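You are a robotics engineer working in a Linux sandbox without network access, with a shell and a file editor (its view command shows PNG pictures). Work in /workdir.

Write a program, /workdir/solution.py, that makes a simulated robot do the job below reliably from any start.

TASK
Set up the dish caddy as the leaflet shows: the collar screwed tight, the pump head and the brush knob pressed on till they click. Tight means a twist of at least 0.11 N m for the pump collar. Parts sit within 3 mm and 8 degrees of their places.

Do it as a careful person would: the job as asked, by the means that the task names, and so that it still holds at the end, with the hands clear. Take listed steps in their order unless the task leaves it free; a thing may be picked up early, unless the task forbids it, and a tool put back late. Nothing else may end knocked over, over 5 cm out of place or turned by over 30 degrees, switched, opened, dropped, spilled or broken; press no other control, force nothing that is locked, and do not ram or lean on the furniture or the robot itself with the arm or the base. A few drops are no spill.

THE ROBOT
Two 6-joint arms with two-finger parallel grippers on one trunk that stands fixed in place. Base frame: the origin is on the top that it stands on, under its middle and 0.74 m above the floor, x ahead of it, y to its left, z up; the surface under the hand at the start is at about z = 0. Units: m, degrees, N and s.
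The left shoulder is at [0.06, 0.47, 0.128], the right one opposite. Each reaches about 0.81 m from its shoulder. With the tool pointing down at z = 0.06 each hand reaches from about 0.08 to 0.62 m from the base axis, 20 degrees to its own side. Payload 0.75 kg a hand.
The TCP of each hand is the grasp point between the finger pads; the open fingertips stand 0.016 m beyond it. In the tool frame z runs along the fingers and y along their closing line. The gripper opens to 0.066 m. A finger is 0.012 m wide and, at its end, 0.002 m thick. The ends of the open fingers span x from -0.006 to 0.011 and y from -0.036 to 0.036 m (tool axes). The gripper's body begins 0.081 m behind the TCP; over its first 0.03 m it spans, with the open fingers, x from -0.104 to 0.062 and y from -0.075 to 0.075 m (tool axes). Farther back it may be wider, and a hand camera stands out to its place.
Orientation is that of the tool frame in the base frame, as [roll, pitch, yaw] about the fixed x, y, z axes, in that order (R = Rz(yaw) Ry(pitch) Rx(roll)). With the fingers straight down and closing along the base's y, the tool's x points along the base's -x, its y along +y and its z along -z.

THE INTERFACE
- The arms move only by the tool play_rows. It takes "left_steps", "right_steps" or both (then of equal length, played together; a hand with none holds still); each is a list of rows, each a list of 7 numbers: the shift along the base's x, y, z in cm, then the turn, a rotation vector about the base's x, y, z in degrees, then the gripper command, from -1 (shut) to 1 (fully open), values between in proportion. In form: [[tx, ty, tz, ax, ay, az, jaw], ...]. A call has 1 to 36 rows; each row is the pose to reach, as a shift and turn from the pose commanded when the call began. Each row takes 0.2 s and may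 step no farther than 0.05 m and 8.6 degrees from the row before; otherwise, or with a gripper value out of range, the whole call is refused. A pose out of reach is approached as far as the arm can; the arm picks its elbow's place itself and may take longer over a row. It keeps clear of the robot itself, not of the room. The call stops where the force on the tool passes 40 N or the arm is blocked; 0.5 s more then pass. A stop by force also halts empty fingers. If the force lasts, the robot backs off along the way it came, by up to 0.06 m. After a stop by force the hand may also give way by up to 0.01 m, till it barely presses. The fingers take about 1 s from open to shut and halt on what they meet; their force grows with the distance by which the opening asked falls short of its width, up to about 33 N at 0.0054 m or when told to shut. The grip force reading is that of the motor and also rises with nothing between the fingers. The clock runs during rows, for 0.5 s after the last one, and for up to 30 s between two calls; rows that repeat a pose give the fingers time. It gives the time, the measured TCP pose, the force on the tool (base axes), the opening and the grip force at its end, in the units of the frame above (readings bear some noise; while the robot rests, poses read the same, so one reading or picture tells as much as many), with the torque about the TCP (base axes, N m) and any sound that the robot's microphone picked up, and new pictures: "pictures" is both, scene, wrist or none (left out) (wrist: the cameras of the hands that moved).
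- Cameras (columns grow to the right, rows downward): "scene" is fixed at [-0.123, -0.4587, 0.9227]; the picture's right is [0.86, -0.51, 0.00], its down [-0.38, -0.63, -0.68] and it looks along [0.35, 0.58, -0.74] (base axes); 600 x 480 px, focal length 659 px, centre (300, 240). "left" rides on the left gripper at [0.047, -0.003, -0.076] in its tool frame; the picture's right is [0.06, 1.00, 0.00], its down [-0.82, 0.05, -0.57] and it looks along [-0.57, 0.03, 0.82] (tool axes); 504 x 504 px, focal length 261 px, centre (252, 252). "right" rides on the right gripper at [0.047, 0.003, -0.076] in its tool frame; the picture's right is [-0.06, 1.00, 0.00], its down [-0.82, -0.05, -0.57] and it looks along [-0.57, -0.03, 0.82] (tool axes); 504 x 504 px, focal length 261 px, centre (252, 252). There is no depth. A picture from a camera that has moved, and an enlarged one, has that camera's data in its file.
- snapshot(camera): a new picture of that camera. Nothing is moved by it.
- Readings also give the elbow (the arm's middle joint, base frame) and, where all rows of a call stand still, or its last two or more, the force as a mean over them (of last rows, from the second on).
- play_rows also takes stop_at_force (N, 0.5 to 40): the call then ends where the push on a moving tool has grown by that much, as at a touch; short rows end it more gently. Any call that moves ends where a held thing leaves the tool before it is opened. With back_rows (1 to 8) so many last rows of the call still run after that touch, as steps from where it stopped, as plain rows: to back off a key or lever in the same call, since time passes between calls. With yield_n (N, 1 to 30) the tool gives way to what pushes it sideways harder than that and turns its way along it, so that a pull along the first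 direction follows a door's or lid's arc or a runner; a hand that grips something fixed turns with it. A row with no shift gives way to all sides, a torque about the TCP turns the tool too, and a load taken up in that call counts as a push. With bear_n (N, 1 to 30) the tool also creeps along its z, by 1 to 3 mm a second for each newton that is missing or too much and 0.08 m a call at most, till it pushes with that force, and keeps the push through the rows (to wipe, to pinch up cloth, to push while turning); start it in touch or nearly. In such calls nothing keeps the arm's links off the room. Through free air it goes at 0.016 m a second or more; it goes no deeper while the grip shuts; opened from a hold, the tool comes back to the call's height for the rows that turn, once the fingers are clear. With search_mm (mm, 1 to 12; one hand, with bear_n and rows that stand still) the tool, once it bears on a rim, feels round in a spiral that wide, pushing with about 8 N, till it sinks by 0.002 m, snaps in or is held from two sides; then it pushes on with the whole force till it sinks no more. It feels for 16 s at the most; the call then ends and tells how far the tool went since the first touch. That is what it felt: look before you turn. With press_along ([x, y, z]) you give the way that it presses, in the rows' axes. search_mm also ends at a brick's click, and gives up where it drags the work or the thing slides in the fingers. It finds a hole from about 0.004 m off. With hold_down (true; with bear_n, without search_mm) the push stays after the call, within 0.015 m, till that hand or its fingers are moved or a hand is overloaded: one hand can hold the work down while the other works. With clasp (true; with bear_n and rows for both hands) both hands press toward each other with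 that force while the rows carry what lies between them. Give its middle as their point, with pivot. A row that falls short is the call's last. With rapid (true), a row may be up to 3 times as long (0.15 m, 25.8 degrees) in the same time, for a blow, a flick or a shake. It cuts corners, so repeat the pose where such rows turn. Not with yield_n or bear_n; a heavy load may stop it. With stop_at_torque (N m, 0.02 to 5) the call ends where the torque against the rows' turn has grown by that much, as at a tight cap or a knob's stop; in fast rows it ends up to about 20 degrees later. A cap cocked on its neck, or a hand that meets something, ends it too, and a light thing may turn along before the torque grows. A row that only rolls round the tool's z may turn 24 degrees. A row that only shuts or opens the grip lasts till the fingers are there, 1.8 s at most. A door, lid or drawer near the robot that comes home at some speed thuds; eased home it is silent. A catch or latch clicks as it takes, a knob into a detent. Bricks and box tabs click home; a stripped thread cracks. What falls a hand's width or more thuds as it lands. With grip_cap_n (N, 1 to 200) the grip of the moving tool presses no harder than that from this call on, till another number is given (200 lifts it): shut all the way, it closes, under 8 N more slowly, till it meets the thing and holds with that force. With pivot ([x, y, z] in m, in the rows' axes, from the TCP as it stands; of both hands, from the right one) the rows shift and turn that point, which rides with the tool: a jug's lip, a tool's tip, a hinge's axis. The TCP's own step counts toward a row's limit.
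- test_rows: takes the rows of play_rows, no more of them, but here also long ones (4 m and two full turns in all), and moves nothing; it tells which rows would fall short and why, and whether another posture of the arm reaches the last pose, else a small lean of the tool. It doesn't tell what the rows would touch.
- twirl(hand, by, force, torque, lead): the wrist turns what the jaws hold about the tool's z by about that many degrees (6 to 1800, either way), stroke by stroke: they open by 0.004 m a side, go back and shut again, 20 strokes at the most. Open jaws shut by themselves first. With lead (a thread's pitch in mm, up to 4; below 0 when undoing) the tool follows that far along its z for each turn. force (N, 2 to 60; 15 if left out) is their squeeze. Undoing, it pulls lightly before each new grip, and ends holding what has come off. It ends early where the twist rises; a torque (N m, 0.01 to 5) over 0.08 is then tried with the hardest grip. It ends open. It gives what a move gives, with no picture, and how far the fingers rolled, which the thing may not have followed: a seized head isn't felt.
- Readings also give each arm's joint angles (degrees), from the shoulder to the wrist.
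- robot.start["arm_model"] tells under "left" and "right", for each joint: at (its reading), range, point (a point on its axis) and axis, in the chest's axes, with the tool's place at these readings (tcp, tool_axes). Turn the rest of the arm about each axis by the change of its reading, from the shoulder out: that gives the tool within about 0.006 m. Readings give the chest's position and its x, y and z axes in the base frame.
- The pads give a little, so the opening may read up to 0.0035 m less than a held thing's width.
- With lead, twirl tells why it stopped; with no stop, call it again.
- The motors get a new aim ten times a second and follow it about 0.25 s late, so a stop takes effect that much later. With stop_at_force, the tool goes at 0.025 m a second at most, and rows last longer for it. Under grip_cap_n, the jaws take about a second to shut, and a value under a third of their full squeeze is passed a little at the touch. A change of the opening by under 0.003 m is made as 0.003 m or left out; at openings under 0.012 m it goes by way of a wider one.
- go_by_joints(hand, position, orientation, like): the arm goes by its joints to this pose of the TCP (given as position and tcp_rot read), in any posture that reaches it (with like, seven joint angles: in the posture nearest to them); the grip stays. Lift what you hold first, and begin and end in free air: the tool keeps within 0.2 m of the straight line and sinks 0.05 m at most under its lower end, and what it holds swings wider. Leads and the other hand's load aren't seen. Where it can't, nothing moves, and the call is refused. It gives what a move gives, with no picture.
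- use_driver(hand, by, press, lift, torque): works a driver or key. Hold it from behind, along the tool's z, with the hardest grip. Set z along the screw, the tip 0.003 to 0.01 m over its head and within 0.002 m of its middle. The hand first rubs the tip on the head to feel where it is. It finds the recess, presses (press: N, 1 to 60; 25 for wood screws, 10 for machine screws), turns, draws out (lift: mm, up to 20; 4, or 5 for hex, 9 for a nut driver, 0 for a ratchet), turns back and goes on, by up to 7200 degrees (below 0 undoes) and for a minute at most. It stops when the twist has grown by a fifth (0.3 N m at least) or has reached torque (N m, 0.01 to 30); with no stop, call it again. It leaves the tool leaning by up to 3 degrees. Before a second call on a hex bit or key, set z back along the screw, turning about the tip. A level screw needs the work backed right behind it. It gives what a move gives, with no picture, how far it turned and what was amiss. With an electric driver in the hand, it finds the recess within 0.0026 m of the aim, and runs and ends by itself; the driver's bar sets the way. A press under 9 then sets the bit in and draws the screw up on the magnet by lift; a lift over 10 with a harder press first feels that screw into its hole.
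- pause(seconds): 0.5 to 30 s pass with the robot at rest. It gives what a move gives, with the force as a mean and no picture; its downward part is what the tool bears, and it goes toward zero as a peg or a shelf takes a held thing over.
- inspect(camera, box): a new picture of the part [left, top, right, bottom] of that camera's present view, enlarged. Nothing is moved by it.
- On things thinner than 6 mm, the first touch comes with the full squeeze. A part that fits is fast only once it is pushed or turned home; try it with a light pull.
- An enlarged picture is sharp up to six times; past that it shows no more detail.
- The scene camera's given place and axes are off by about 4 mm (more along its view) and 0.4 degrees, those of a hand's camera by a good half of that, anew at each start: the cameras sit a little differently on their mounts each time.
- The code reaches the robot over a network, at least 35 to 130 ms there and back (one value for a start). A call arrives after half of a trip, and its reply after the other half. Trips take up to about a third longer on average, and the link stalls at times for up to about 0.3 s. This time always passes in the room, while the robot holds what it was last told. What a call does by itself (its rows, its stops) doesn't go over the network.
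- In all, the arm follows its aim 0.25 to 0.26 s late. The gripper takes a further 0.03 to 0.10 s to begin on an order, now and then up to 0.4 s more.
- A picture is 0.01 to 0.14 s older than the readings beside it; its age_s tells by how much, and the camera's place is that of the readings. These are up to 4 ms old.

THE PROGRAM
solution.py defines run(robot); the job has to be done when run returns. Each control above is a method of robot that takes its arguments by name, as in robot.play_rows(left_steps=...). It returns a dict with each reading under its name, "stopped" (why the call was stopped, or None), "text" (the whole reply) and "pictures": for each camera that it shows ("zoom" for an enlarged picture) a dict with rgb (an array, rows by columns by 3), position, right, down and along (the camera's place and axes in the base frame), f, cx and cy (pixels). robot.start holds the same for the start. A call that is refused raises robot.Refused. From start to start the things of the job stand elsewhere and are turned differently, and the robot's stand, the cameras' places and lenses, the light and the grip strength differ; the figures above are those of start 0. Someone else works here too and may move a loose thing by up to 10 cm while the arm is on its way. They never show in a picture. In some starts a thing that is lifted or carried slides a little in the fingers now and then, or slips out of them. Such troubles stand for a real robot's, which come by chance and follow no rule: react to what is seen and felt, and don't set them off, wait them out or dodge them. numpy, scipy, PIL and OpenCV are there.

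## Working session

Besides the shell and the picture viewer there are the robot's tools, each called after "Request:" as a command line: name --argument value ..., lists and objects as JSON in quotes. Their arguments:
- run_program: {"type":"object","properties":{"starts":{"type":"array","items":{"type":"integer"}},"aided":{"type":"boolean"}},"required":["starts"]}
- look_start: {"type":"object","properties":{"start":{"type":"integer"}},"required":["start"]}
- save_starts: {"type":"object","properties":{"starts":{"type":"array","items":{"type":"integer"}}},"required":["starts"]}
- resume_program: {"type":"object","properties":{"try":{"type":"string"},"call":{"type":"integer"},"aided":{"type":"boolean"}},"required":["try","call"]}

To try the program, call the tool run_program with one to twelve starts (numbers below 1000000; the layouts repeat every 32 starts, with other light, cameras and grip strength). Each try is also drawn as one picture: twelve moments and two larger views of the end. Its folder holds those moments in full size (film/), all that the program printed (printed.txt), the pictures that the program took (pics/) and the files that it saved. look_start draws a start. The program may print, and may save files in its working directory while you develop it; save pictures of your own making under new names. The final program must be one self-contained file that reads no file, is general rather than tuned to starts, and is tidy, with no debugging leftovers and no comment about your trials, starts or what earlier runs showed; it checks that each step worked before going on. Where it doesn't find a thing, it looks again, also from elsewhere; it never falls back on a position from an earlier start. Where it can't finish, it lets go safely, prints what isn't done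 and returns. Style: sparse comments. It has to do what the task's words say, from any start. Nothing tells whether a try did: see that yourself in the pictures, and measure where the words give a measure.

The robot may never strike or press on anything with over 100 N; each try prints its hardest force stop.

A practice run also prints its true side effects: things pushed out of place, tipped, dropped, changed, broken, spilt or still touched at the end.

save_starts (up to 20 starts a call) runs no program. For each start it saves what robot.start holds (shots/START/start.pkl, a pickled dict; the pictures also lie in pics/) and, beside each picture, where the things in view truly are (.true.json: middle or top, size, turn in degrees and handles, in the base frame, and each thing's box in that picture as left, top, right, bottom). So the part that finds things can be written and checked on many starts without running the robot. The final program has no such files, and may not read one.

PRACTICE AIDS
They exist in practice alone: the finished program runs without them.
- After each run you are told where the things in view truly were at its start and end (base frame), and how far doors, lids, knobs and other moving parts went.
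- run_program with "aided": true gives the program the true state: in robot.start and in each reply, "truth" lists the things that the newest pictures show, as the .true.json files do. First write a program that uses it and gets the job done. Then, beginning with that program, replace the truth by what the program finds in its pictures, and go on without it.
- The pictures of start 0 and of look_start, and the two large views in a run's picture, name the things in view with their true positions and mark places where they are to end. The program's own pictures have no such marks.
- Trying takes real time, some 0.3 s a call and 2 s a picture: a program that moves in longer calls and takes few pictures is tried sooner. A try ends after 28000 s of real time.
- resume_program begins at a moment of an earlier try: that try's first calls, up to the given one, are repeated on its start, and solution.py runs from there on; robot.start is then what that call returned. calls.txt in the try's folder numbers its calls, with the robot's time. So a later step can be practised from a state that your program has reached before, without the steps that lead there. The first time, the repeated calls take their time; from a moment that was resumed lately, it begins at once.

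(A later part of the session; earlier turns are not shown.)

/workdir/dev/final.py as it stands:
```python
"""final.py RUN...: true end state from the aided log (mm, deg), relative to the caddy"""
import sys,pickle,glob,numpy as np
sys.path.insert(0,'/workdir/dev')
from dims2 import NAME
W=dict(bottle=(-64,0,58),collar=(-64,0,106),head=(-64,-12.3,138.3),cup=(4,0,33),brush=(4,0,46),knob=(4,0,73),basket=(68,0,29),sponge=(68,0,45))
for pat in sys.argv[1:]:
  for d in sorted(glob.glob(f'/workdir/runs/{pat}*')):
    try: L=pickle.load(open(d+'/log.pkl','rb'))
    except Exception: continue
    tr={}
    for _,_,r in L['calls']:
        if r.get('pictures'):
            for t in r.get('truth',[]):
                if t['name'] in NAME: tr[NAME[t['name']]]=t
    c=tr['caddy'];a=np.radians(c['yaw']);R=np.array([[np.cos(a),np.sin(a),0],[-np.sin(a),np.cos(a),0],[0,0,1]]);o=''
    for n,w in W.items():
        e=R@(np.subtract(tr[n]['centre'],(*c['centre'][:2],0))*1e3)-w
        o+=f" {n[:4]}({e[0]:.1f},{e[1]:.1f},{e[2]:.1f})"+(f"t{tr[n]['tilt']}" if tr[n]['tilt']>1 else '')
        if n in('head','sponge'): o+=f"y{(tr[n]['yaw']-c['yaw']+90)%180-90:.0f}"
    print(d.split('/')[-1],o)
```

Request:
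run_program --starts '[205,221,222,223,237,236,244,231,234,227,225,238]' --aided true

```text
start 205: the program ran to its end; ended at 855 s after 434 calls; force stops 0; side effects: none; picture: runs/036_start205/film.png
truly, at the start (base frame, m): stoneware caddy middle [0.301, 0.098, 0.017], turned 83.0 degrees; amber soap bottle middle [0.027, 0.302, 0.052], turned -110.0 degrees; soap pump middle [0.226, 0.325, 0.068], turned -71.0 degrees; drip cup middle [0.32, 0.28, 0.013], turned -19.0 degrees; pot brush middle [0.058, 0.119, 0.023], turned -112.0 degrees; sponge basket middle [0.1, -0.047, 0.023], turned -8.0 degrees; dry orange sponge middle [0.4, 0.208, 0.036], turned 164.0 degrees; pump collar middle [0.178, 0.181, 0.008], turned -126.0 degrees; pump head middle [0.219, 0.26, 0.009], turned -79.0 degrees; brush knob middle [0.282, -0.049, 0.014], turned -165.0 degrees; burr ring middle [0.355, -0.415, 0.012], turned -90.0 degrees; shaft bridge middle [0.275, -0.42, 0.008], turned -90.0 degrees; mill case middle [0.315, -0.29, 0.037], turned -90.0 degrees; mill crank middle [0.205, -0.427, 0.019], turned -90.0 degrees; coffee mill leaflet middle [0.564, -0.29, 0.133], turned -90.0 degrees; wooden pump holder middle [0.226, 0.325, 0.023], turned -71.0 degrees
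truly, at the end (base frame, m): stoneware caddy middle [0.301, 0.097, 0.017], turned 83.0 degrees; amber soap bottle middle [0.294, 0.034, 0.058], turned -7.0 degrees; soap pump middle [0.294, 0.034, 0.079], turned -83.0 degrees; drip cup middle [0.302, 0.102, 0.033], turned 64.0 degrees; pot brush middle [0.302, 0.1, 0.046], turned -50.0 degrees; sponge basket middle [0.31, 0.164, 0.029], turned 83.0 degrees; dry orange sponge middle [0.31, 0.164, 0.045], turned 83.0 degrees; pump collar middle [0.294, 0.034, 0.106], turned -128.0 degrees; pump head middle [0.306, 0.032, 0.138], turned 84.0 degrees; brush knob middle [0.302, 0.1, 0.073], turned -105.0 degrees; burr ring middle [0.355, -0.415, 0.012], turned -90.0 degrees; shaft bridge middle [0.275, -0.42, 0.008], turned -90.0 degrees; mill crank middle [0.205, -0.427, 0.019], turned -90.0 degrees; mill case middle [0.315, -0.29, 0.037], turned -90.0 degrees; wooden pump holder middle [0.227, 0.324, 0.023], turned -71.0 degrees; coarse strainer middle [0.25, 0.67, 0.019], turned -90.0 degrees
434 The caddy is set up.

start 221: the program ran to its end; ended at 702 s after 370 calls; force stops 0; side effects: none; picture: runs/036_start221/film.png
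truly, at the start (base frame, m): stoneware caddy middle [0.305, 0.143, 0.017], turned -91.0 degrees; amber soap bottle middle [0.325, 0.309, 0.052], turned 150.0 degrees; soap pump middle [0.392, 0.391, 0.068], turned -76.0 degrees; drip cup middle [0.158, 0.156, 0.013], turned 128.0 degrees; pot brush middle [0.16, -0.04, 0.023], turned 1.0 degrees; sponge basket middle [0.41, 0.157, 0.023], turned -157.0 degrees; dry orange sponge middle [0.334, -0.023, 0.036], turned 132.0 degrees; pump collar middle [0.115, 0.251, 0.008], turned -12.0 degrees; pump head middle [0.012, 0.268, 0.009], turned 141.0 degrees; brush knob middle [0.076, 0.069, 0.014], turned 76.0 degrees; bean hopper middle [0.215, -0.165, 0.017], turned -90.0 degrees; knurled grind nut middle [0.3, -0.17, 0.005], turned -90.0 degrees; burr shaft middle [0.365, -0.18, 0.052], turned -90.0 degrees; wooden pump holder middle [0.392, 0.391, 0.023], turned -76.0 degrees; dish caddy leaflet middle [0.564, 0.16, 0.133], turned -90.0 degrees; mill case middle [0.315, -0.29, 0.037], turned -90.0 degrees
truly, at the end (base frame, m): stoneware caddy middle [0.306, 0.142, 0.017], turned -91.0 degrees; amber soap bottle middle [0.308, 0.206, 0.058], turned 179.0 degrees; soap pump middle [0.307, 0.206, 0.079], turned -91.0 degrees; drip cup middle [0.306, 0.138, 0.033], turned 135.0 degrees; pot brush middle [0.306, 0.137, 0.046], turned 174.0 degrees; sponge basket middle [0.305, 0.074, 0.029], turned -91.0 degrees; dry orange sponge middle [0.304, 0.074, 0.045], turned -91.0 degrees; pump collar middle [0.308, 0.206, 0.106], turned 10.0 degrees; pump head middle [0.295, 0.206, 0.138], turned -92.0 degrees; brush knob middle [0.306, 0.137, 0.073], turned 24.0 degrees; wooden pump holder middle [0.392, 0.391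, 0.023], turned -76.0 degrees; burr ring middle [0.355, -0.415, 0.012], turned -90.0 degrees; shaft bridge middle [0.275, -0.42, 0.008], turned -90.0 degrees; mill case middle [0.315, -0.29, 0.037], turned -90.0 degrees; coarse strainer middle [0.25, 0.67, 0.019], turned -90.0 degrees; coffee mill leaflet middle [0.564, -0.29, 0.133], turned -90.0 degrees
370 The caddy is set up.

start 222: the program ran to its end; ended at 674 s after 369 calls; force stops 0; side effects: none; picture: runs/036_start222/film.png
truly, at the start (base frame, m): stoneware caddy middle [0.267, 0.13, 0.017], turned -100.0 degrees; amber soap bottle middle [0.234, 0.384, 0.052], turned 61.0 degrees; soap pump middle [0.322, 0.398, 0.068], turned -78.0 degrees; drip cup middle [0.389, 0.12, 0.013], turned 56.0 degrees; pot brush middle [0.267, -0.019, 0.023], turned -27.0 degrees; sponge basket middle [0.133, 0.074, 0.023], turned -21.0 degrees; dry orange sponge middle [0.141, -0.078, 0.036], turned -154.0 degrees; pump collar middle [0.396, 0.333, 0.008], turned 32.0 degrees; pump head middle [0.11, 0.316, 0.009], turned -124.0 degrees; brush knob middle [0.2, 0.283, 0.014], turned -175.0 degrees; burr ring middle [0.355, -0.415, 0.012], turned -90.0 degrees; mill case middle [0.315, -0.29, 0.037], turned -90.0 degrees; coffee mill leaflet middle [0.564, -0.29, 0.133], turned -90.0 degrees; mill crank middle [0.205, -0.427, 0.019], turned -90.0 degrees; wooden pump holder middle [0.322, 0.398, 0.023], turned -78.0 degrees; grounds drawer middle [0.195, -0.292, 0.018], turned 0.0 degrees
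truly, at the end (base frame, m): stoneware caddy middle [0.267, 0.129, 0.017], turned -100.0 degrees; amber soap bottle middle [0.279, 0.192, 0.058], turned 80.0 degrees; soap pump middle [0.279, 0.191, 0.079], turned -122.0 degrees; drip cup middle [0.267, 0.125, 0.033], turned 77.0 degrees; pot brush middle [0.266, 0.125, 0.046], turned 167.0 degrees; sponge basket middle [0.255, 0.062, 0.029], turned 80.0 degrees; dry orange sponge middle [0.254, 0.061, 0.045], turned -101.0 degrees; pump collar middle [0.279, 0.192, 0.106], turned 58.0 degrees; pump head middle [0.267, 0.193, 0.138], turned -99.0 degrees; brush knob middle [0.266, 0.125, 0.073], turned -46.0 degrees; wooden pump holder middle [0.322, 0.398, 0.023], turned -78.0 degrees; burr ring middle [0.355, -0.415, 0.012], turned -90.0 degrees; shaft bridge middle [0.275, -0.42, 0.008], turned -90.0 degrees; mill crank middle [0.205, -0.427, 0.019], turned -90.0 degrees; mill case middle [0.315, -0.29, 0.037], turned -90.0 degrees; coarse strainer middle [0.25, 0.67, 0.019], turned -90.0 degrees
369 The caddy is set up.

start 223: the program ran to its end; ended at 705 s after 388 calls; force stops 0; side effects: none; picture: runs/036_start223/film.png
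truly, at the start (base frame, m): stoneware caddy middle [0.307, 0.19, 0.017], turned 84.0 degrees; amber soap bottle middle [0.395, 0.436, 0.052], turned 164.0 degrees; soap pump middle [0.315, 0.389, 0.068], turned -80.0 degrees; drip cup middle [0.45, 0.088, 0.013], turned 33.0 degrees; pot brush middle [0.176, 0.022, 0.023], turned -160.0 degrees; sponge basket middle [0.316, -0.02, 0.023], turned 91.0 degrees; dry orange sponge middle [0.448, -0.056, 0.036], turned -118.0 degrees; pump collar middle [0.451, 0.194, 0.008], turned -17.0 degrees; pump head middle [0.251, 0.454, 0.009], turned -112.0 degrees; brush knob middle [0.2, 0.132, 0.014], turned 25.0 degrees; burr ring middle [0.405, -0.415, 0.012], turned -90.0 degrees; shaft bridge middle [0.325, -0.42, 0.008], turned -90.0 degrees; mill case middle [0.365, -0.29, 0.037], turned -90.0 degrees; wooden pump holder middle [0.315, 0.389, 0.023], turned -80.0 degrees; coffee mill leaflet middle [0.614, -0.29, 0.133], turned -90.0 degrees; grounds drawer middle [0.245, -0.292, 0.018], turned 0.0 degrees
truly, at the end (base frame, m): stoneware caddy middle [0.308, 0.189, 0.017], turned 84.0 degrees; amber soap bottle middle [0.301, 0.125, 0.058], turned 84.0 degrees; soap pump middle [0.301, 0.126, 0.079], turned -108.0 degrees; drip cup middle [0.308, 0.192, 0.033], turned -125.0 degrees; pot brush middle [0.308, 0.192, 0.046], turned -149.0 degrees; sponge basket middle [0.314, 0.256, 0.029], turned 84.0 degrees; dry orange sponge middle [0.313, 0.256, 0.045], turned -96.0 degrees; pump collar middle [0.301, 0.125, 0.106], turned 8.0 degrees; pump head middle [0.313, 0.124, 0.138], turned 84.0 degrees; brush knob middle [0.308, 0.192, 0.073], turned 26.0 degrees; wooden pump holder middle [0.316, 0.389, 0.023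], turned -80.0 degrees; mill crank middle [0.255, -0.427, 0.019], turned -90.0 degrees; shaft bridge middle [0.325, -0.42, 0.008], turned -90.0 degrees; burr ring middle [0.405, -0.415, 0.012], turned -90.0 degrees; mill case middle [0.365, -0.29, 0.037], turned -90.0 degrees; coarse strainer middle [0.3, 0.67, 0.019], turned -90.0 degrees
388 The caddy is set up.

start 237: the program ran to its end; ended at 785 s after 429 calls; force stops 0; side effects: none; picture: runs/036_start237/film.png
truly, at the start (base frame, m): stoneware caddy middle [0.301, 0.098, 0.017], turned 83.0 degrees; amber soap bottle middle [0.027, 0.302, 0.052], turned -110.0 degrees; soap pump middle [0.226, 0.325, 0.068], turned -71.0 degrees; drip cup middle [0.32, 0.28, 0.013], turned -19.0 degrees; pot brush middle [0.058, 0.119, 0.023], turned -112.0 degrees; sponge basket middle [0.1, -0.047, 0.023], turned -8.0 degrees; dry orange sponge middle [0.4, 0.208, 0.036], turned 164.0 degrees; pump collar middle [0.178, 0.181, 0.008], turned -126.0 degrees; pump head middle [0.219, 0.26, 0.009], turned -79.0 degrees; brush knob middle [0.282, -0.049, 0.014], turned -165.0 degrees; bean hopper middle [0.215, -0.165, 0.017], turned -90.0 degrees; burr shaft middle [0.365, -0.18, 0.052], turned -90.0 degrees; knurled grind nut middle [0.3, -0.17, 0.005], turned -90.0 degrees; wooden pump holder middle [0.226, 0.325, 0.023], turned -71.0 degrees; dish caddy leaflet middle [0.543, 0.155, 0.133], turned -88.0 degrees; mill case middle [0.315, -0.29, 0.037], turned -90.0 degrees
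truly, at the end (base frame, m): stoneware caddy middle [0.301, 0.098, 0.017], turned 83.0 degrees; amber soap bottle middle [0.293, 0.033, 0.058], turned -7.0 degrees; soap pump middle [0.293, 0.034, 0.079], turned -79.0 degrees; drip cup middle [0.302, 0.101, 0.033], turned 65.0 degrees; pot brush middle [0.302, 0.101, 0.046], turned -61.0 degrees; sponge basket middle [0.31, 0.165, 0.029], turned 83.0 degrees; dry orange sponge middle [0.31, 0.165, 0.045], turned 83.0 degrees; pump collar middle [0.293, 0.033, 0.106], turned -108.0 degrees; pump head middle [0.305, 0.032, 0.138], turned 84.0 degrees; brush knob middle [0.302, 0.101, 0.073], turned 175.0 degrees; burr ring middle [0.355, -0.415, 0.012], turned -90.0 degrees; shaft bridge middle [0.275, -0.42, 0.008], turned -90.0 degrees; mill crank middle [0.205, -0.427, 0.019], turned -90.0 degrees; mill case middle [0.315, -0.29, 0.037], turned -90.0 degrees; wooden pump holder middle [0.226, 0.325, 0.023], turned -71.0 degrees; coffee mill leaflet middle [0.564, -0.29, 0.133], turned -90.0 degrees
429 The caddy is set up.

start 236: the program ran to its end; ended at 888 s after 479 calls; force stops 0; side effects: none; picture: runs/036_start236/film.png
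truly, at the start (base frame, m): stoneware caddy middle [0.339, 0.142, 0.017], turned 8.0 degrees; amber soap bottle middle [0.374, 0.302, 0.052], turned 114.0 degrees; soap pump middle [0.235, 0.376, 0.068], turned -100.0 degrees; drip cup middle [0.38, 0.411, 0.013], turned 60.0 degrees; pot brush middle [0.139, 0.194, 0.023], turned -112.0 degrees; sponge basket middle [0.316, 0.021, 0.023], turned 177.0 degrees; dry orange sponge middle [0.365, -0.078, 0.036], turned 108.0 degrees; pump collar middle [0.289, 0.25, 0.008], turned 105.0 degrees; pump head middle [0.139, 0.327, 0.009], turned -95.0 degrees; brush knob middle [0.172, -0.052, 0.014], turned 145.0 degrees; burr ring middle [0.355, -0.415, 0.012], turned -90.0 degrees; shaft bridge middle [0.275, -0.42, 0.008], turned -90.0 degrees; mill case middle [0.315, -0.29, 0.037], turned -90.0 degrees; mill crank middle [0.205, -0.427, 0.019], turned -90.0 degrees; coffee mill leaflet middle [0.564, -0.29, 0.133], turned -90.0 degrees; grounds drawer middle [0.195, -0.292, 0.018], turned 0.0 degrees
truly, at the end (base frame, m): stoneware caddy middle [0.34, 0.141, 0.017], turned 8.0 degrees; amber soap bottle middle [0.277, 0.132, 0.058], turned 98.0 degrees; soap pump middle [0.278, 0.132, 0.079], turned -129.0 degrees; drip cup middle [0.345, 0.141, 0.033], turned 12.0 degrees; pot brush middle [0.345, 0.14, 0.046], turned -58.0 degrees; sponge basket middle [0.408, 0.151, 0.029], turned -172.0 degrees; dry orange sponge middle [0.409, 0.151, 0.045], turned -172.0 degrees; pump collar middle [0.277, 0.132, 0.106], turned 92.0 degrees; pump head middle [0.28, 0.119, 0.138], turned 9.0 degrees; brush knob middle [0.345, 0.14, 0.073], turned 102.0 degrees; burr ring middle [0.355, -0.415, 0.012], turned -90.0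 degrees; shaft bridge middle [0.275, -0.42, 0.008], turned -90.0 degrees; wooden pump holder middle [0.236, 0.375, 0.023], turned -100.0 degrees; mill crank middle [0.205, -0.427, 0.019], turned -90.0 degrees; mill case middle [0.315, -0.29, 0.037], turned -90.0 degrees; coarse strainer middle [0.25, 0.67, 0.019], turned -90.0 degrees
479 The caddy is set up.

start 244: the program ran to its end; ended at 706 s after 384 calls; force stops 0; side effects: none; picture: runs/036_start244/film.png
truly, at the start (base frame, m): stoneware caddy middle [0.305, 0.16, 0.017], turned -90.0 degrees; amber soap bottle middle [0.206, 0.277, 0.052], turned -92.0 degrees; soap pump middle [0.354, 0.379, 0.068], turned -79.0 degrees; drip cup middle [0.323, 0.471, 0.013], turned 88.0 degrees; pot brush middle [0.353, -0.012, 0.023], turned 23.0 degrees; sponge basket middle [0.097, 0.021, 0.023], turned 10.0 degrees; dry orange sponge middle [0.229, -0.015, 0.036], turned -19.0 degrees; pump collar middle [0.172, 0.377, 0.008], turned -96.0 degrees; pump head middle [0.416, 0.13, 0.009], turned -137.0 degrees; brush knob middle [0.166, 0.189, 0.014], turned 42.0 degrees; bean hopper middle [0.215, -0.165, 0.017], turned -90.0 degrees; knurled grind nut middle [0.3, -0.17, 0.005], turned -90.0 degrees; burr shaft middle [0.365, -0.18, 0.052], turned -90.0 degrees; wooden pump holder middle [0.354, 0.379, 0.023], turned -79.0 degrees; mill case middle [0.315, -0.29, 0.037], turned -90.0 degrees; dish caddy leaflet middle [0.564, 0.16, 0.133], turned -90.0 degrees
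truly, at the end (base frame, m): stoneware caddy middle [0.305, 0.16, 0.017], turned -90.0 degrees; amber soap bottle middle [0.306, 0.223, 0.058], turned -90.0 degrees; soap pump middle [0.306, 0.223, 0.079], turned -100.0 degrees; drip cup middle [0.306, 0.156, 0.033], turned 25.0 degrees; pot brush middle [0.306, 0.155, 0.046], turned -88.0 degrees; sponge basket middle [0.305, 0.091, 0.029], turned 90.0 degrees; dry orange sponge middle [0.305, 0.091, 0.045], turned 90.0 degrees; pump collar middle [0.306, 0.223, 0.106], turned -172.0 degrees; pump head middle [0.293, 0.223, 0.138], turned -90.0 degrees; brush knob middle [0.306, 0.155, 0.073], turned 89.0 degrees; wooden pump holder middle [0.354, 0.379, 0.023], turned -79.0 degrees; burr ring middle [0.355, -0.415, 0.012], turned -90.0 degrees; shaft bridge middle [0.275, -0.42, 0.008], turned -90.0 degrees; mill case middle [0.315, -0.29, 0.037], turned -90.0 degrees; coarse strainer middle [0.25, 0.67, 0.019], turned -90.0 degrees; coffee mill leaflet middle [0.564, -0.29, 0.133], turned -90.0 degrees
384 The caddy is set up.

start 231: the program ran to its end; ended at 825 s after 464 calls; force stops 0; side effects: none; picture: runs/036_start231/film.png
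truly, at the start (base frame, m): stoneware caddy middle [0.384, 0.202, 0.017], turned 160.0 degrees; amber soap bottle middle [0.445, 0.36, 0.052], turned -91.0 degrees; soap pump middle [0.296, 0.37, 0.068], turned -100.0 degrees; drip cup middle [0.181, 0.243, 0.013], turned -102.0 degrees; pot brush middle [0.342, 0.05, 0.023], turned -149.0 degrees; sponge basket middle [0.371, -0.057, 0.023], turned -99.0 degrees; dry orange sponge middle [0.114, 0.144, 0.036], turned 101.0 degrees; pump collar middle [0.211, 0.363, 0.008], turned 90.0 degrees; pump head middle [0.137, 0.34, 0.009], turned -87.0 degrees; brush knob middle [0.413, 0.07, 0.014], turned 149.0 degrees; burr ring middle [0.405, -0.365, 0.012], turned -90.0 degrees; shaft bridge middle [0.325, -0.37, 0.008], turned -90.0 degrees; wooden pump holder middle [0.296, 0.37, 0.023], turned -100.0 degrees; mill crank middle [0.255, -0.377, 0.019], turned -90.0 degrees; mill case middle [0.365, -0.24, 0.037], turned -90.0 degrees; coffee mill leaflet middle [0.614, -0.24, 0.133], turned -90.0 degrees
truly, at the end (base frame, m): stoneware caddy middle [0.384, 0.202, 0.017], turned 160.0 degrees; amber soap bottle middle [0.444, 0.179, 0.058], turned -110.0 degrees; soap pump middle [0.443, 0.179, 0.079], turned -113.0 degrees; drip cup middle [0.38, 0.203, 0.033], turned 170.0 degrees; pot brush middle [0.38, 0.203, 0.046], turned -98.0 degrees; sponge basket middle [0.319, 0.225, 0.029], turned 160.0 degrees; dry orange sponge middle [0.319, 0.226, 0.045], turned 160.0 degrees; pump collar middle [0.444, 0.179, 0.106], turned 78.0 degrees; pump head middle [0.447, 0.191, 0.138], turned 160.0 degrees; brush knob middle [0.38, 0.203, 0.073], turned 97.0 degrees; wooden pump holder middle [0.297, 0.369, 0.023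], turned -100.0 degrees; mill crank middle [0.255, -0.377, 0.019], turned -90.0 degrees; shaft bridge middle [0.325, -0.37, 0.008], turned -90.0 degrees; burr ring middle [0.405, -0.365, 0.012], turned -90.0 degrees; mill case middle [0.365, -0.24, 0.037], turned -90.0 degrees; grounds drawer middle [0.245, -0.242, 0.018], turned 0.0 degrees
464 The caddy is set up.

start 234: the program ran to its end; ended at 784 s after 435 calls; force stops 0; side effects: none; picture: runs/036_start234/film.png
truly, at the start (base frame, m): stoneware caddy middle [0.39, 0.177, 0.017], turned -107.0 degrees; amber soap bottle middle [0.369, 0.44, 0.052], turned -98.0 degrees; soap pump middle [0.319, 0.344, 0.068], turned -94.0 degrees; drip cup middle [0.226, 0.273, 0.013], turned -49.0 degrees; pot brush middle [0.154, 0.175, 0.023], turned -94.0 degrees; sponge basket middle [0.261, 0.148, 0.023], turned 153.0 degrees; dry orange sponge middle [0.222, 0.043, 0.036], turned 60.0 degrees; pump collar middle [0.234, 0.372, 0.008], turned 166.0 degrees; pump head middle [0.384, -0.037, 0.009], turned -94.0 degrees; brush knob middle [0.249, -0.034, 0.014], turned 172.0 degrees; burr ring middle [0.405, -0.365, 0.012], turned -90.0 degrees; shaft bridge middle [0.325, -0.37, 0.008], turned -90.0 degrees; mill case middle [0.365, -0.24, 0.037], turned -90.0 degrees; wooden pump holder middle [0.319, 0.344, 0.023], turned -94.0 degrees; coffee mill leaflet middle [0.614, -0.24, 0.133], turned -90.0 degrees; grounds drawer middle [0.245, -0.242, 0.018], turned 0.0 degrees
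truly, at the end (base frame, m): stoneware caddy middle [0.39, 0.177, 0.017], turned -107.0 degrees; amber soap bottle middle [0.409, 0.237, 0.058], turned -107.0 degrees; soap pump middle [0.409, 0.237, 0.079], turned -102.0 degrees; drip cup middle [0.39, 0.173, 0.033], turned -79.0 degrees; pot brush middle [0.39, 0.173, 0.046], turned -82.0 degrees; sponge basket middle [0.371, 0.111, 0.029], turned -107.0 degrees; dry orange sponge middle [0.37, 0.111, 0.045], turned 73.0 degrees; pump collar middle [0.409, 0.237, 0.106], turned 157.0 degrees; pump head middle [0.397, 0.24, 0.139], turned -106.0 degrees; brush knob middle [0.39, 0.173, 0.073], turned 148.0 degrees; mill crank middle [0.255, -0.377, 0.019], turned -90.0 degrees; wooden pump holder middle [0.319, 0.344, 0.023], turned -94.0 degrees; shaft bridge middle [0.325, -0.37, 0.008], turned -90.0 degrees; burr ring middle [0.405, -0.365, 0.012], turned -90.0 degrees; mill case middle [0.365, -0.24, 0.037], turned -90.0 degrees; grounds drawer middle [0.245, -0.242, 0.018], turned 0.0 degrees
325 knob: it has slid in the fingers
435 The caddy is set up.

start 227: the program ran to its end; ended at 649 s after 361 calls; force stops 0; side effects: none; picture: runs/036_start227/film.png
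truly, at the start (base frame, m): stoneware caddy middle [0.348, 0.218, 0.017], turned -97.0 degrees; amber soap bottle middle [0.195, 0.221, 0.052], turned -17.0 degrees; soap pump middle [0.369, 0.404, 0.068], turned -120.0 degrees; drip cup middle [0.087, 0.237, 0.013], turned 85.0 degrees; pot brush middle [0.165, -0.023, 0.023], turned 165.0 degrees; sponge basket middle [0.237, 0.058, 0.023], turned -110.0 degrees; dry orange sponge middle [0.457, 0.313, 0.036], turned 148.0 degrees; pump collar middle [0.406, 0.52, 0.008], turned 73.0 degrees; pump head middle [0.46, 0.425, 0.009], turned 7.0 degrees; brush knob middle [0.322, 0.056, 0.014], turned 91.0 degrees; burr ring middle [0.405, -0.365, 0.012], turned -90.0 degrees; shaft bridge middle [0.325, -0.37, 0.008], turned -90.0 degrees; mill crank middle [0.255, -0.377, 0.019], turned -90.0 degrees; wooden pump holder middle [0.369, 0.404, 0.023], turned -120.0 degrees; mill case middle [0.365, -0.24, 0.037], turned -90.0 degrees; coffee mill leaflet middle [0.614, -0.24, 0.133], turned -90.0 degrees
truly, at the end (base frame, m): stoneware caddy middle [0.348, 0.217, 0.017], turned -97.0 degrees; amber soap bottle middle [0.357, 0.28, 0.058], turned 82.0 degrees; drip cup middle [0.349, 0.213, 0.033], turned 97.0 degrees; pot brush middle [0.349, 0.212, 0.046], turned 51.0 degrees; sponge basket middle [0.34, 0.15, 0.029], turned -97.0 degrees; dry orange sponge middle [0.339, 0.15, 0.045], turned 83.0 degrees; pump collar middle [0.357, 0.28, 0.106], turned 101.0 degrees; pump head middle [0.345, 0.282, 0.138], turned -97.0 degrees; brush knob middle [0.349, 0.212, 0.073], turned 82.0 degrees; wooden pump holder middle [0.371, 0.404, 0.023], turned -120.0 degrees; mill crank middle [0.255, -0.377, 0.019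], turned -90.0 degrees; shaft bridge middle [0.325, -0.37, 0.008], turned -90.0 degrees; burr ring middle [0.405, -0.365, 0.012], turned -90.0 degrees; mill case middle [0.365, -0.24, 0.037], turned -90.0 degrees; grounds drawer middle [0.245, -0.242, 0.018], turned 0.0 degrees; coarse strainer middle [0.3, 0.72, 0.019], turned -90.0 degrees
361 The caddy is set up.

start 225: the program ran to its end; ended at 712 s after 391 calls; force stops 0; side effects: none; picture: runs/036_start225/film.png
truly, at the start (base frame, m): stoneware caddy middle [0.327, 0.169, 0.017], turned -90.0 degrees; amber soap bottle middle [0.33, 0.488, 0.052], turned 4.0 degrees; soap pump middle [0.394, 0.396, 0.068], turned -64.0 degrees; drip cup middle [0.262, 0.372, 0.013], turned -5.0 degrees; pot brush middle [0.45, 0.125, 0.023], turned 58.0 degrees; sponge basket middle [0.431, -0.003, 0.023], turned -85.0 degrees; dry orange sponge middle [0.323, 0.019, 0.036], turned 58.0 degrees; pump collar middle [0.464, 0.366, 0.008], turned -3.0 degrees; pump head middle [0.233, 0.247, 0.009], turned 89.0 degrees; brush knob middle [0.176, -0.011, 0.014], turned 74.0 degrees; burr ring middle [0.405, -0.365, 0.012], turned -90.0 degrees; shaft bridge middle [0.325, -0.37, 0.008], turned -90.0 degrees; mill crank middle [0.255, -0.377, 0.019], turned -90.0 degrees; mill case middle [0.365, -0.24, 0.037], turned -90.0 degrees; coffee mill leaflet middle [0.614, -0.24, 0.133], turned -90.0 degrees; grounds drawer middle [0.245, -0.242, 0.018], turned 0.0 degrees
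truly, at the end (base frame, m): stoneware caddy middle [0.328, 0.169, 0.017], turned -90.0 degrees; amber soap bottle middle [0.329, 0.232, 0.058], turned 0.0 degrees; soap pump middle [0.328, 0.232, 0.079], turned -105.0 degrees; drip cup middle [0.328, 0.164, 0.033], turned -42.0 degrees; pot brush middle [0.327, 0.164, 0.046], turned 156.0 degrees; sponge basket middle [0.327, 0.101, 0.029], turned 90.0 degrees; dry orange sponge middle [0.327, 0.101, 0.045], turned 89.0 degrees; pump collar middle [0.329, 0.232, 0.106], turned 91.0 degrees; pump head middle [0.316, 0.232, 0.139], turned -90.0 degrees; brush knob middle [0.327, 0.164, 0.073], turned -30.0 degrees; wooden pump holder middle [0.395, 0.395, 0.023], turned -64.0 degrees; mill crank middle [0.255, -0.377, 0.019], turned -90.0 degrees; shaft bridge middle [0.325, -0.37, 0.008], turned -90.0 degrees; burr ring middle [0.405, -0.365, 0.012], turned -90.0 degrees; mill case middle [0.365, -0.24, 0.037], turned -90.0 degrees; grounds drawer middle [0.245, -0.242, 0.018], turned 0.0 degrees
391 The caddy is set up.

start 238: the program ran to its end; ended at 667 s after 370 calls; force stops 0; side effects: none; picture: runs/036_start238/film.png
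truly, at the start (base frame, m): stoneware caddy middle [0.23, 0.156, 0.017], turned -3.0 degrees; amber soap bottle middle [0.307, 0.055, 0.052], turned 9.0 degrees; soap pump middle [0.399, 0.315, 0.068], turned -83.0 degrees; drip cup middle [0.045, 0.174, 0.013], turned 77.0 degrees; pot brush middle [0.108, -0.096, 0.023], turned 178.0 degrees; sponge basket middle [0.126, 0.035, 0.023], turned 34.0 degrees; dry orange sponge middle [0.268, -0.064, 0.036], turned 64.0 degrees; pump collar middle [0.309, 0.432, 0.008], turned -96.0 degrees; pump head middle [0.158, 0.329, 0.009], turned -41.0 degrees; brush knob middle [0.33, 0.351, 0.014], turned 53.0 degrees; burr ring middle [0.355, -0.415, 0.012], turned -90.0 degrees; shaft bridge middle [0.275, -0.42, 0.008], turned -90.0 degrees; mill case middle [0.315, -0.29, 0.037], turned -90.0 degrees; mill crank middle [0.205, -0.427, 0.019], turned -90.0 degrees; coffee mill leaflet middle [0.564, -0.29, 0.133], turned -90.0 degrees; wooden pump holder middle [0.399, 0.315, 0.023], turned -83.0 degrees
truly, at the end (base frame, m): stoneware caddy middle [0.23, 0.155, 0.017], turned -3.0 degrees; amber soap bottle middle [0.167, 0.157, 0.058], turned -3.0 degrees; soap pump middle [0.167, 0.158, 0.079], turned -106.0 degrees; drip cup middle [0.235, 0.154, 0.033], turned -141.0 degrees; pot brush middle [0.235, 0.154, 0.046], turned 131.0 degrees; sponge basket middle [0.298, 0.153, 0.029], turned -3.0 degrees; dry orange sponge middle [0.299, 0.153, 0.045], turned -3.0 degrees; pump collar middle [0.167, 0.157, 0.106], turned -178.0 degrees; pump head middle [0.167, 0.145, 0.139], turned 1.0 degrees; brush knob middle [0.235, 0.154, 0.073], turned 63.0 degrees; burr ring middle [0.355, -0.415, 0.012], turned -90.0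 degrees; shaft bridge middle [0.275, -0.42, 0.008], turned -90.0 degrees; mill crank middle [0.205, -0.427, 0.019], turned -90.0 degrees; mill case middle [0.315, -0.29, 0.037], turned -90.0 degrees; wooden pump holder middle [0.4, 0.316, 0.023], turned -83.0 degrees; coarse strainer middle [0.25, 0.67, 0.019], turned -90.0 degrees
370 The caddy is set up.
```

```bash
cd /workdir && cp -r src tmp/src_v9 && python3 dev/final.py 036; grep -h "misfit" runs/036_start*/dev.txt | awk '{print $3,$4,$6}' | sort | awk '{a[$1]=a[$1]" "$2"/"$3} END{for(k in a) print k": "a[k]}'
```

```text
036_start205  bott(0.6,-0.7,0.0) coll(0.6,-0.7,0.0) head(0.1,-0.6,-0.3)y1 cup(1.1,-0.4,0.0) brus(-0.9,-0.6,0.0) knob(-0.9,-0.6,0.0) bask(-0.4,-0.8,0.0) spon(-0.4,-0.8,0.0)y0
036_start221  bott(-0.0,0.9,0.0) coll(-0.0,0.9,0.0) head(0.2,0.2,-0.3)y-1 cup(-0.0,0.1,0.0) brus(1.0,0.1,0.0) knob(1.0,0.1,0.0) bask(0.0,0.2,0.0) spon(0.0,-0.8,0.0)y0
036_start222  bott(-0.1,0.9,0.0) coll(-0.1,0.9,0.0) head(1.0,1.2,-0.3)y1 cup(-0.1,0.7,0.0) brus(0.1,-0.3,0.0) knob(0.1,-0.3,0.0) bask(0.1,-0.2,0.0) spon(1.2,-1.0,0.0)y-1
036_start223  bott(-0.4,0.3,0.0) coll(-0.4,0.3,0.0) head(-0.1,0.5,-0.3)y0 cup(-1.0,0.3,0.0) brus(-1.0,0.3,0.0) knob(-1.0,0.3,0.0) bask(-0.7,1.0,0.0) spon(-0.8,2.0,0.0)y0
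036_start225  bott(1.0,1.0,0.0) coll(1.0,1.0,0.0) head(1.0,0.3,0.7)y0 cup(1.0,-0.0,0.0) brus(1.0,-1.0,0.0) knob(1.0,-1.0,0.0) bask(0.0,-1.0,0.0) spon(0.0,-1.0,0.0)y-1
036_start227  bott(0.4,1.3,0.0) coll(0.4,1.3,0.0) head(-0.1,1.4,-0.3)y0 cup(-0.2,1.5,0.0) brus(0.8,1.6,0.0) knob(0.8,1.6,0.0) bask(-0.5,0.2,0.0) spon(-0.4,-0.8,0.0)y0
036_start231  bott(-0.2,1.1,0.0) coll(-0.2,1.1,0.0) head(1.0,1.1,-0.3)y0 cup(0.1,0.4,0.0) brus(0.1,0.4,0.0) knob(0.1,0.4,0.0) bask(0.9,0.6,0.0) spon(1.3,-0.3,0.0)y0
036_start234  bott(1.1,0.6,0.0) coll(1.1,0.6,0.0) head(1.7,0.6,0.7)t2y1 cup(-0.2,1.2,0.0) brus(-0.2,1.2,0.0) knob(-0.2,1.2,0.0) bask(0.7,1.1,0.0) spon(1.0,0.2,0.0)y0
036_start236  bott(0.4,-0.1,0.0) coll(0.4,-0.1,0.0) head(1.5,-1.1,-0.3)y1 cup(1.0,-0.7,0.0) brus(0.8,-1.7,0.0) knob(0.8,-1.7,0.0) bask(0.7,0.4,0.0) spon(1.7,0.3,0.0)y0
036_start237  bott(-1.5,0.0,0.0) coll(-1.5,0.0,0.0) head(-1.0,0.3,-0.3)y1 cup(-0.9,-0.6,0.0) brus(-0.9,-0.6,0.0) knob(-0.9,-0.6,0.0) bask(-0.4,-0.8,0.0) spon(-0.4,-0.8,0.0)y0
036_start238  bott(1.0,-1.3,0.0) coll(1.0,-1.3,0.0) head(1.6,-1.0,0.7)y4 cup(1.0,-0.7,0.0) brus(1.0,-0.7,0.0) knob(1.0,-0.7,0.0) bask(0.0,1.6,0.0) spon(1.0,1.6,0.0)y0
036_start244  bott(1.0,1.0,0.0) coll(1.0,1.0,0.0) head(1.0,0.3,-0.3)y0 cup(0.0,1.0,0.0) brus(1.0,1.0,0.0) knob(1.0,1.0,0.0) bask(1.0,-0.0,0.0) spon(1.0,-0.0,0.0)y0
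basket:  0/ 0/ 0/ 0/ 0/ 0/ 0/ 0/ 0/ 0/ 0/ 0/
pump:  0/ 0/ 0/ 0/ 0/ 0/ 0/ 0/ 0/ 0/ 0/ 0/
sponge:  13/33 14/29 17/33 18/29 22/33 26/44 26/73 27/29 28/63 34/27 42/53 48/39 70/28 71/9 84/21 84/27
knob:  13/15 14/37 18/39 18/43 21/33 23/33 24/39 25/43 26/47 26/47 27/35 28/47 3/15 30/47 31/37 34/35 36/62 37/68 41/10 41/10 41/62 42/60 42/60 48/50 56/67 9/37
cup:  0/ 0/ 0/ 0/ 0/ 0/ 0/ 0/ 0/ 0/ 0/ 0/
brush:  11/17 11/33 11/38 13/23 13/40 14/14 20/33 23/15 23/52 32/37 34/75 9/16
head:  1/0 1/0 10/12 11/12 11/12 12/0 12/12 12/12 15/12 15/12 16/12 2/0 3/0 3/0 32/50 4/0 4/12 43/50 5/12 6/0 6/0 6/12 6/12 8/0
bottle:  0/ 0/ 0/ 0/ 0/ 0/ 0/ 0/ 0/ 0/ 0/ 0/
collar:  0/ 0/ 0/ 0/ 0/ 0/ 0/ 0/ 0/ 0/ 0/ 0/
```

```bash
cd /workdir && for d in runs/036_start*; do echo $d $(grep -c "rests at" $d/dev.txt) $(grep -c wiggled $d/dev.txt) "| turn:" $(grep " turn " $d/dev.txt | tail -1) "|" $(grep cpu $d/dev.txt | tail -1); grep "misfit" $d/dev.txt | tail -4 | grep -E "head|knob" | tr '\n' ';'; echo; done; grep -h "SOUND" runs/036_start*/dev.txt | awk '{$1="";print}' | sort | uniq -c
```

```text
runs/036_start205 10 1 | turn: 203 turn 732 37 4.9 [-0.3 -0.1 -1. ] | cpu 84 calls 434 time 854.4
431 misfit head 16 true 12;433 misfit knob 31 true 37;
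runs/036_start221 9 0 | turn: 186 turn 738 40 7.1 [ 0.8 0.1 -1.6] | cpu 59 calls 370 time 701.9
367 misfit head 10 true 12;369 misfit knob 21 true 33;
runs/036_start222 9 0 | turn: 177 turn 729 31 13.0 [ 0.3 -0.1 -0.5] | cpu 59 calls 369 time 674.0
366 misfit head 5 true 12;368 misfit knob 41 true 10;
runs/036_start223 9 0 | turn: 188 turn 732 42 10.2 [ 0.5 -0.2 -0.4] | cpu 63 calls 388 time 705.4
385 misfit head 3 true 0;387 misfit knob 34 true 35;
runs/036_start225 9 0 | turn: 187 turn 732 38 9.7 [ 0.2 -0.2 -1.8] | cpu 62 calls 391 time 711.5
388 misfit head 8 true 0;390 misfit knob 30 true 47;
runs/036_start227 9 0 | turn: 180 turn 732 29 7.7 [ 0.7 -0.3 -0.6] | cpu 58 calls 361 time 649.4
358 misfit head 2 true 0;360 misfit knob 42 true 60;
runs/036_start231 10 0 | turn: 198 turn 732 29 7.1 [ 0.6 0.5 -2.6] | cpu 69 calls 464 time 825.4
460 misfit head 1 true 0;462 misfit knob 13 true 15;
runs/036_start234 12 0 | turn: 184 turn 735 28 9.1 [ 0.7 0.1 -0.4] | cpu 82 calls 435 time 784.3
432 misfit head 4 true 12;434 misfit knob 24 true 39;
runs/036_start236 10 0 | turn: 186 turn 735 31 4.3 [ 0.1 -0.9 -1.1] | cpu 68 calls 479 time 887.6
475 misfit head 12 true 12;477 misfit knob 36 true 62;
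runs/036_start237 10 0 | turn: 201 turn 732 29 13.1 [-0. -0.1 -1.3] | cpu 73 calls 429 time 784.9
426 misfit head 12 true 12;428 misfit knob 14 true 37;
runs/036_start238 9 0 | turn: 183 turn 732 28 7.3 [-0. -0. -0.7] | cpu 59 calls 370 time 667.4
366 misfit head 32 true 50;368 misfit knob 18 true 43;
runs/036_start244 9 0 | turn: 182 turn 738 34 7.4 [ 0.4 -0.3 -1.7] | cpu 63 calls 384 time 705.7
381 misfit head 12 true 0;383 misfit knob 28 true 47;
     24  SOUND heard snap
```

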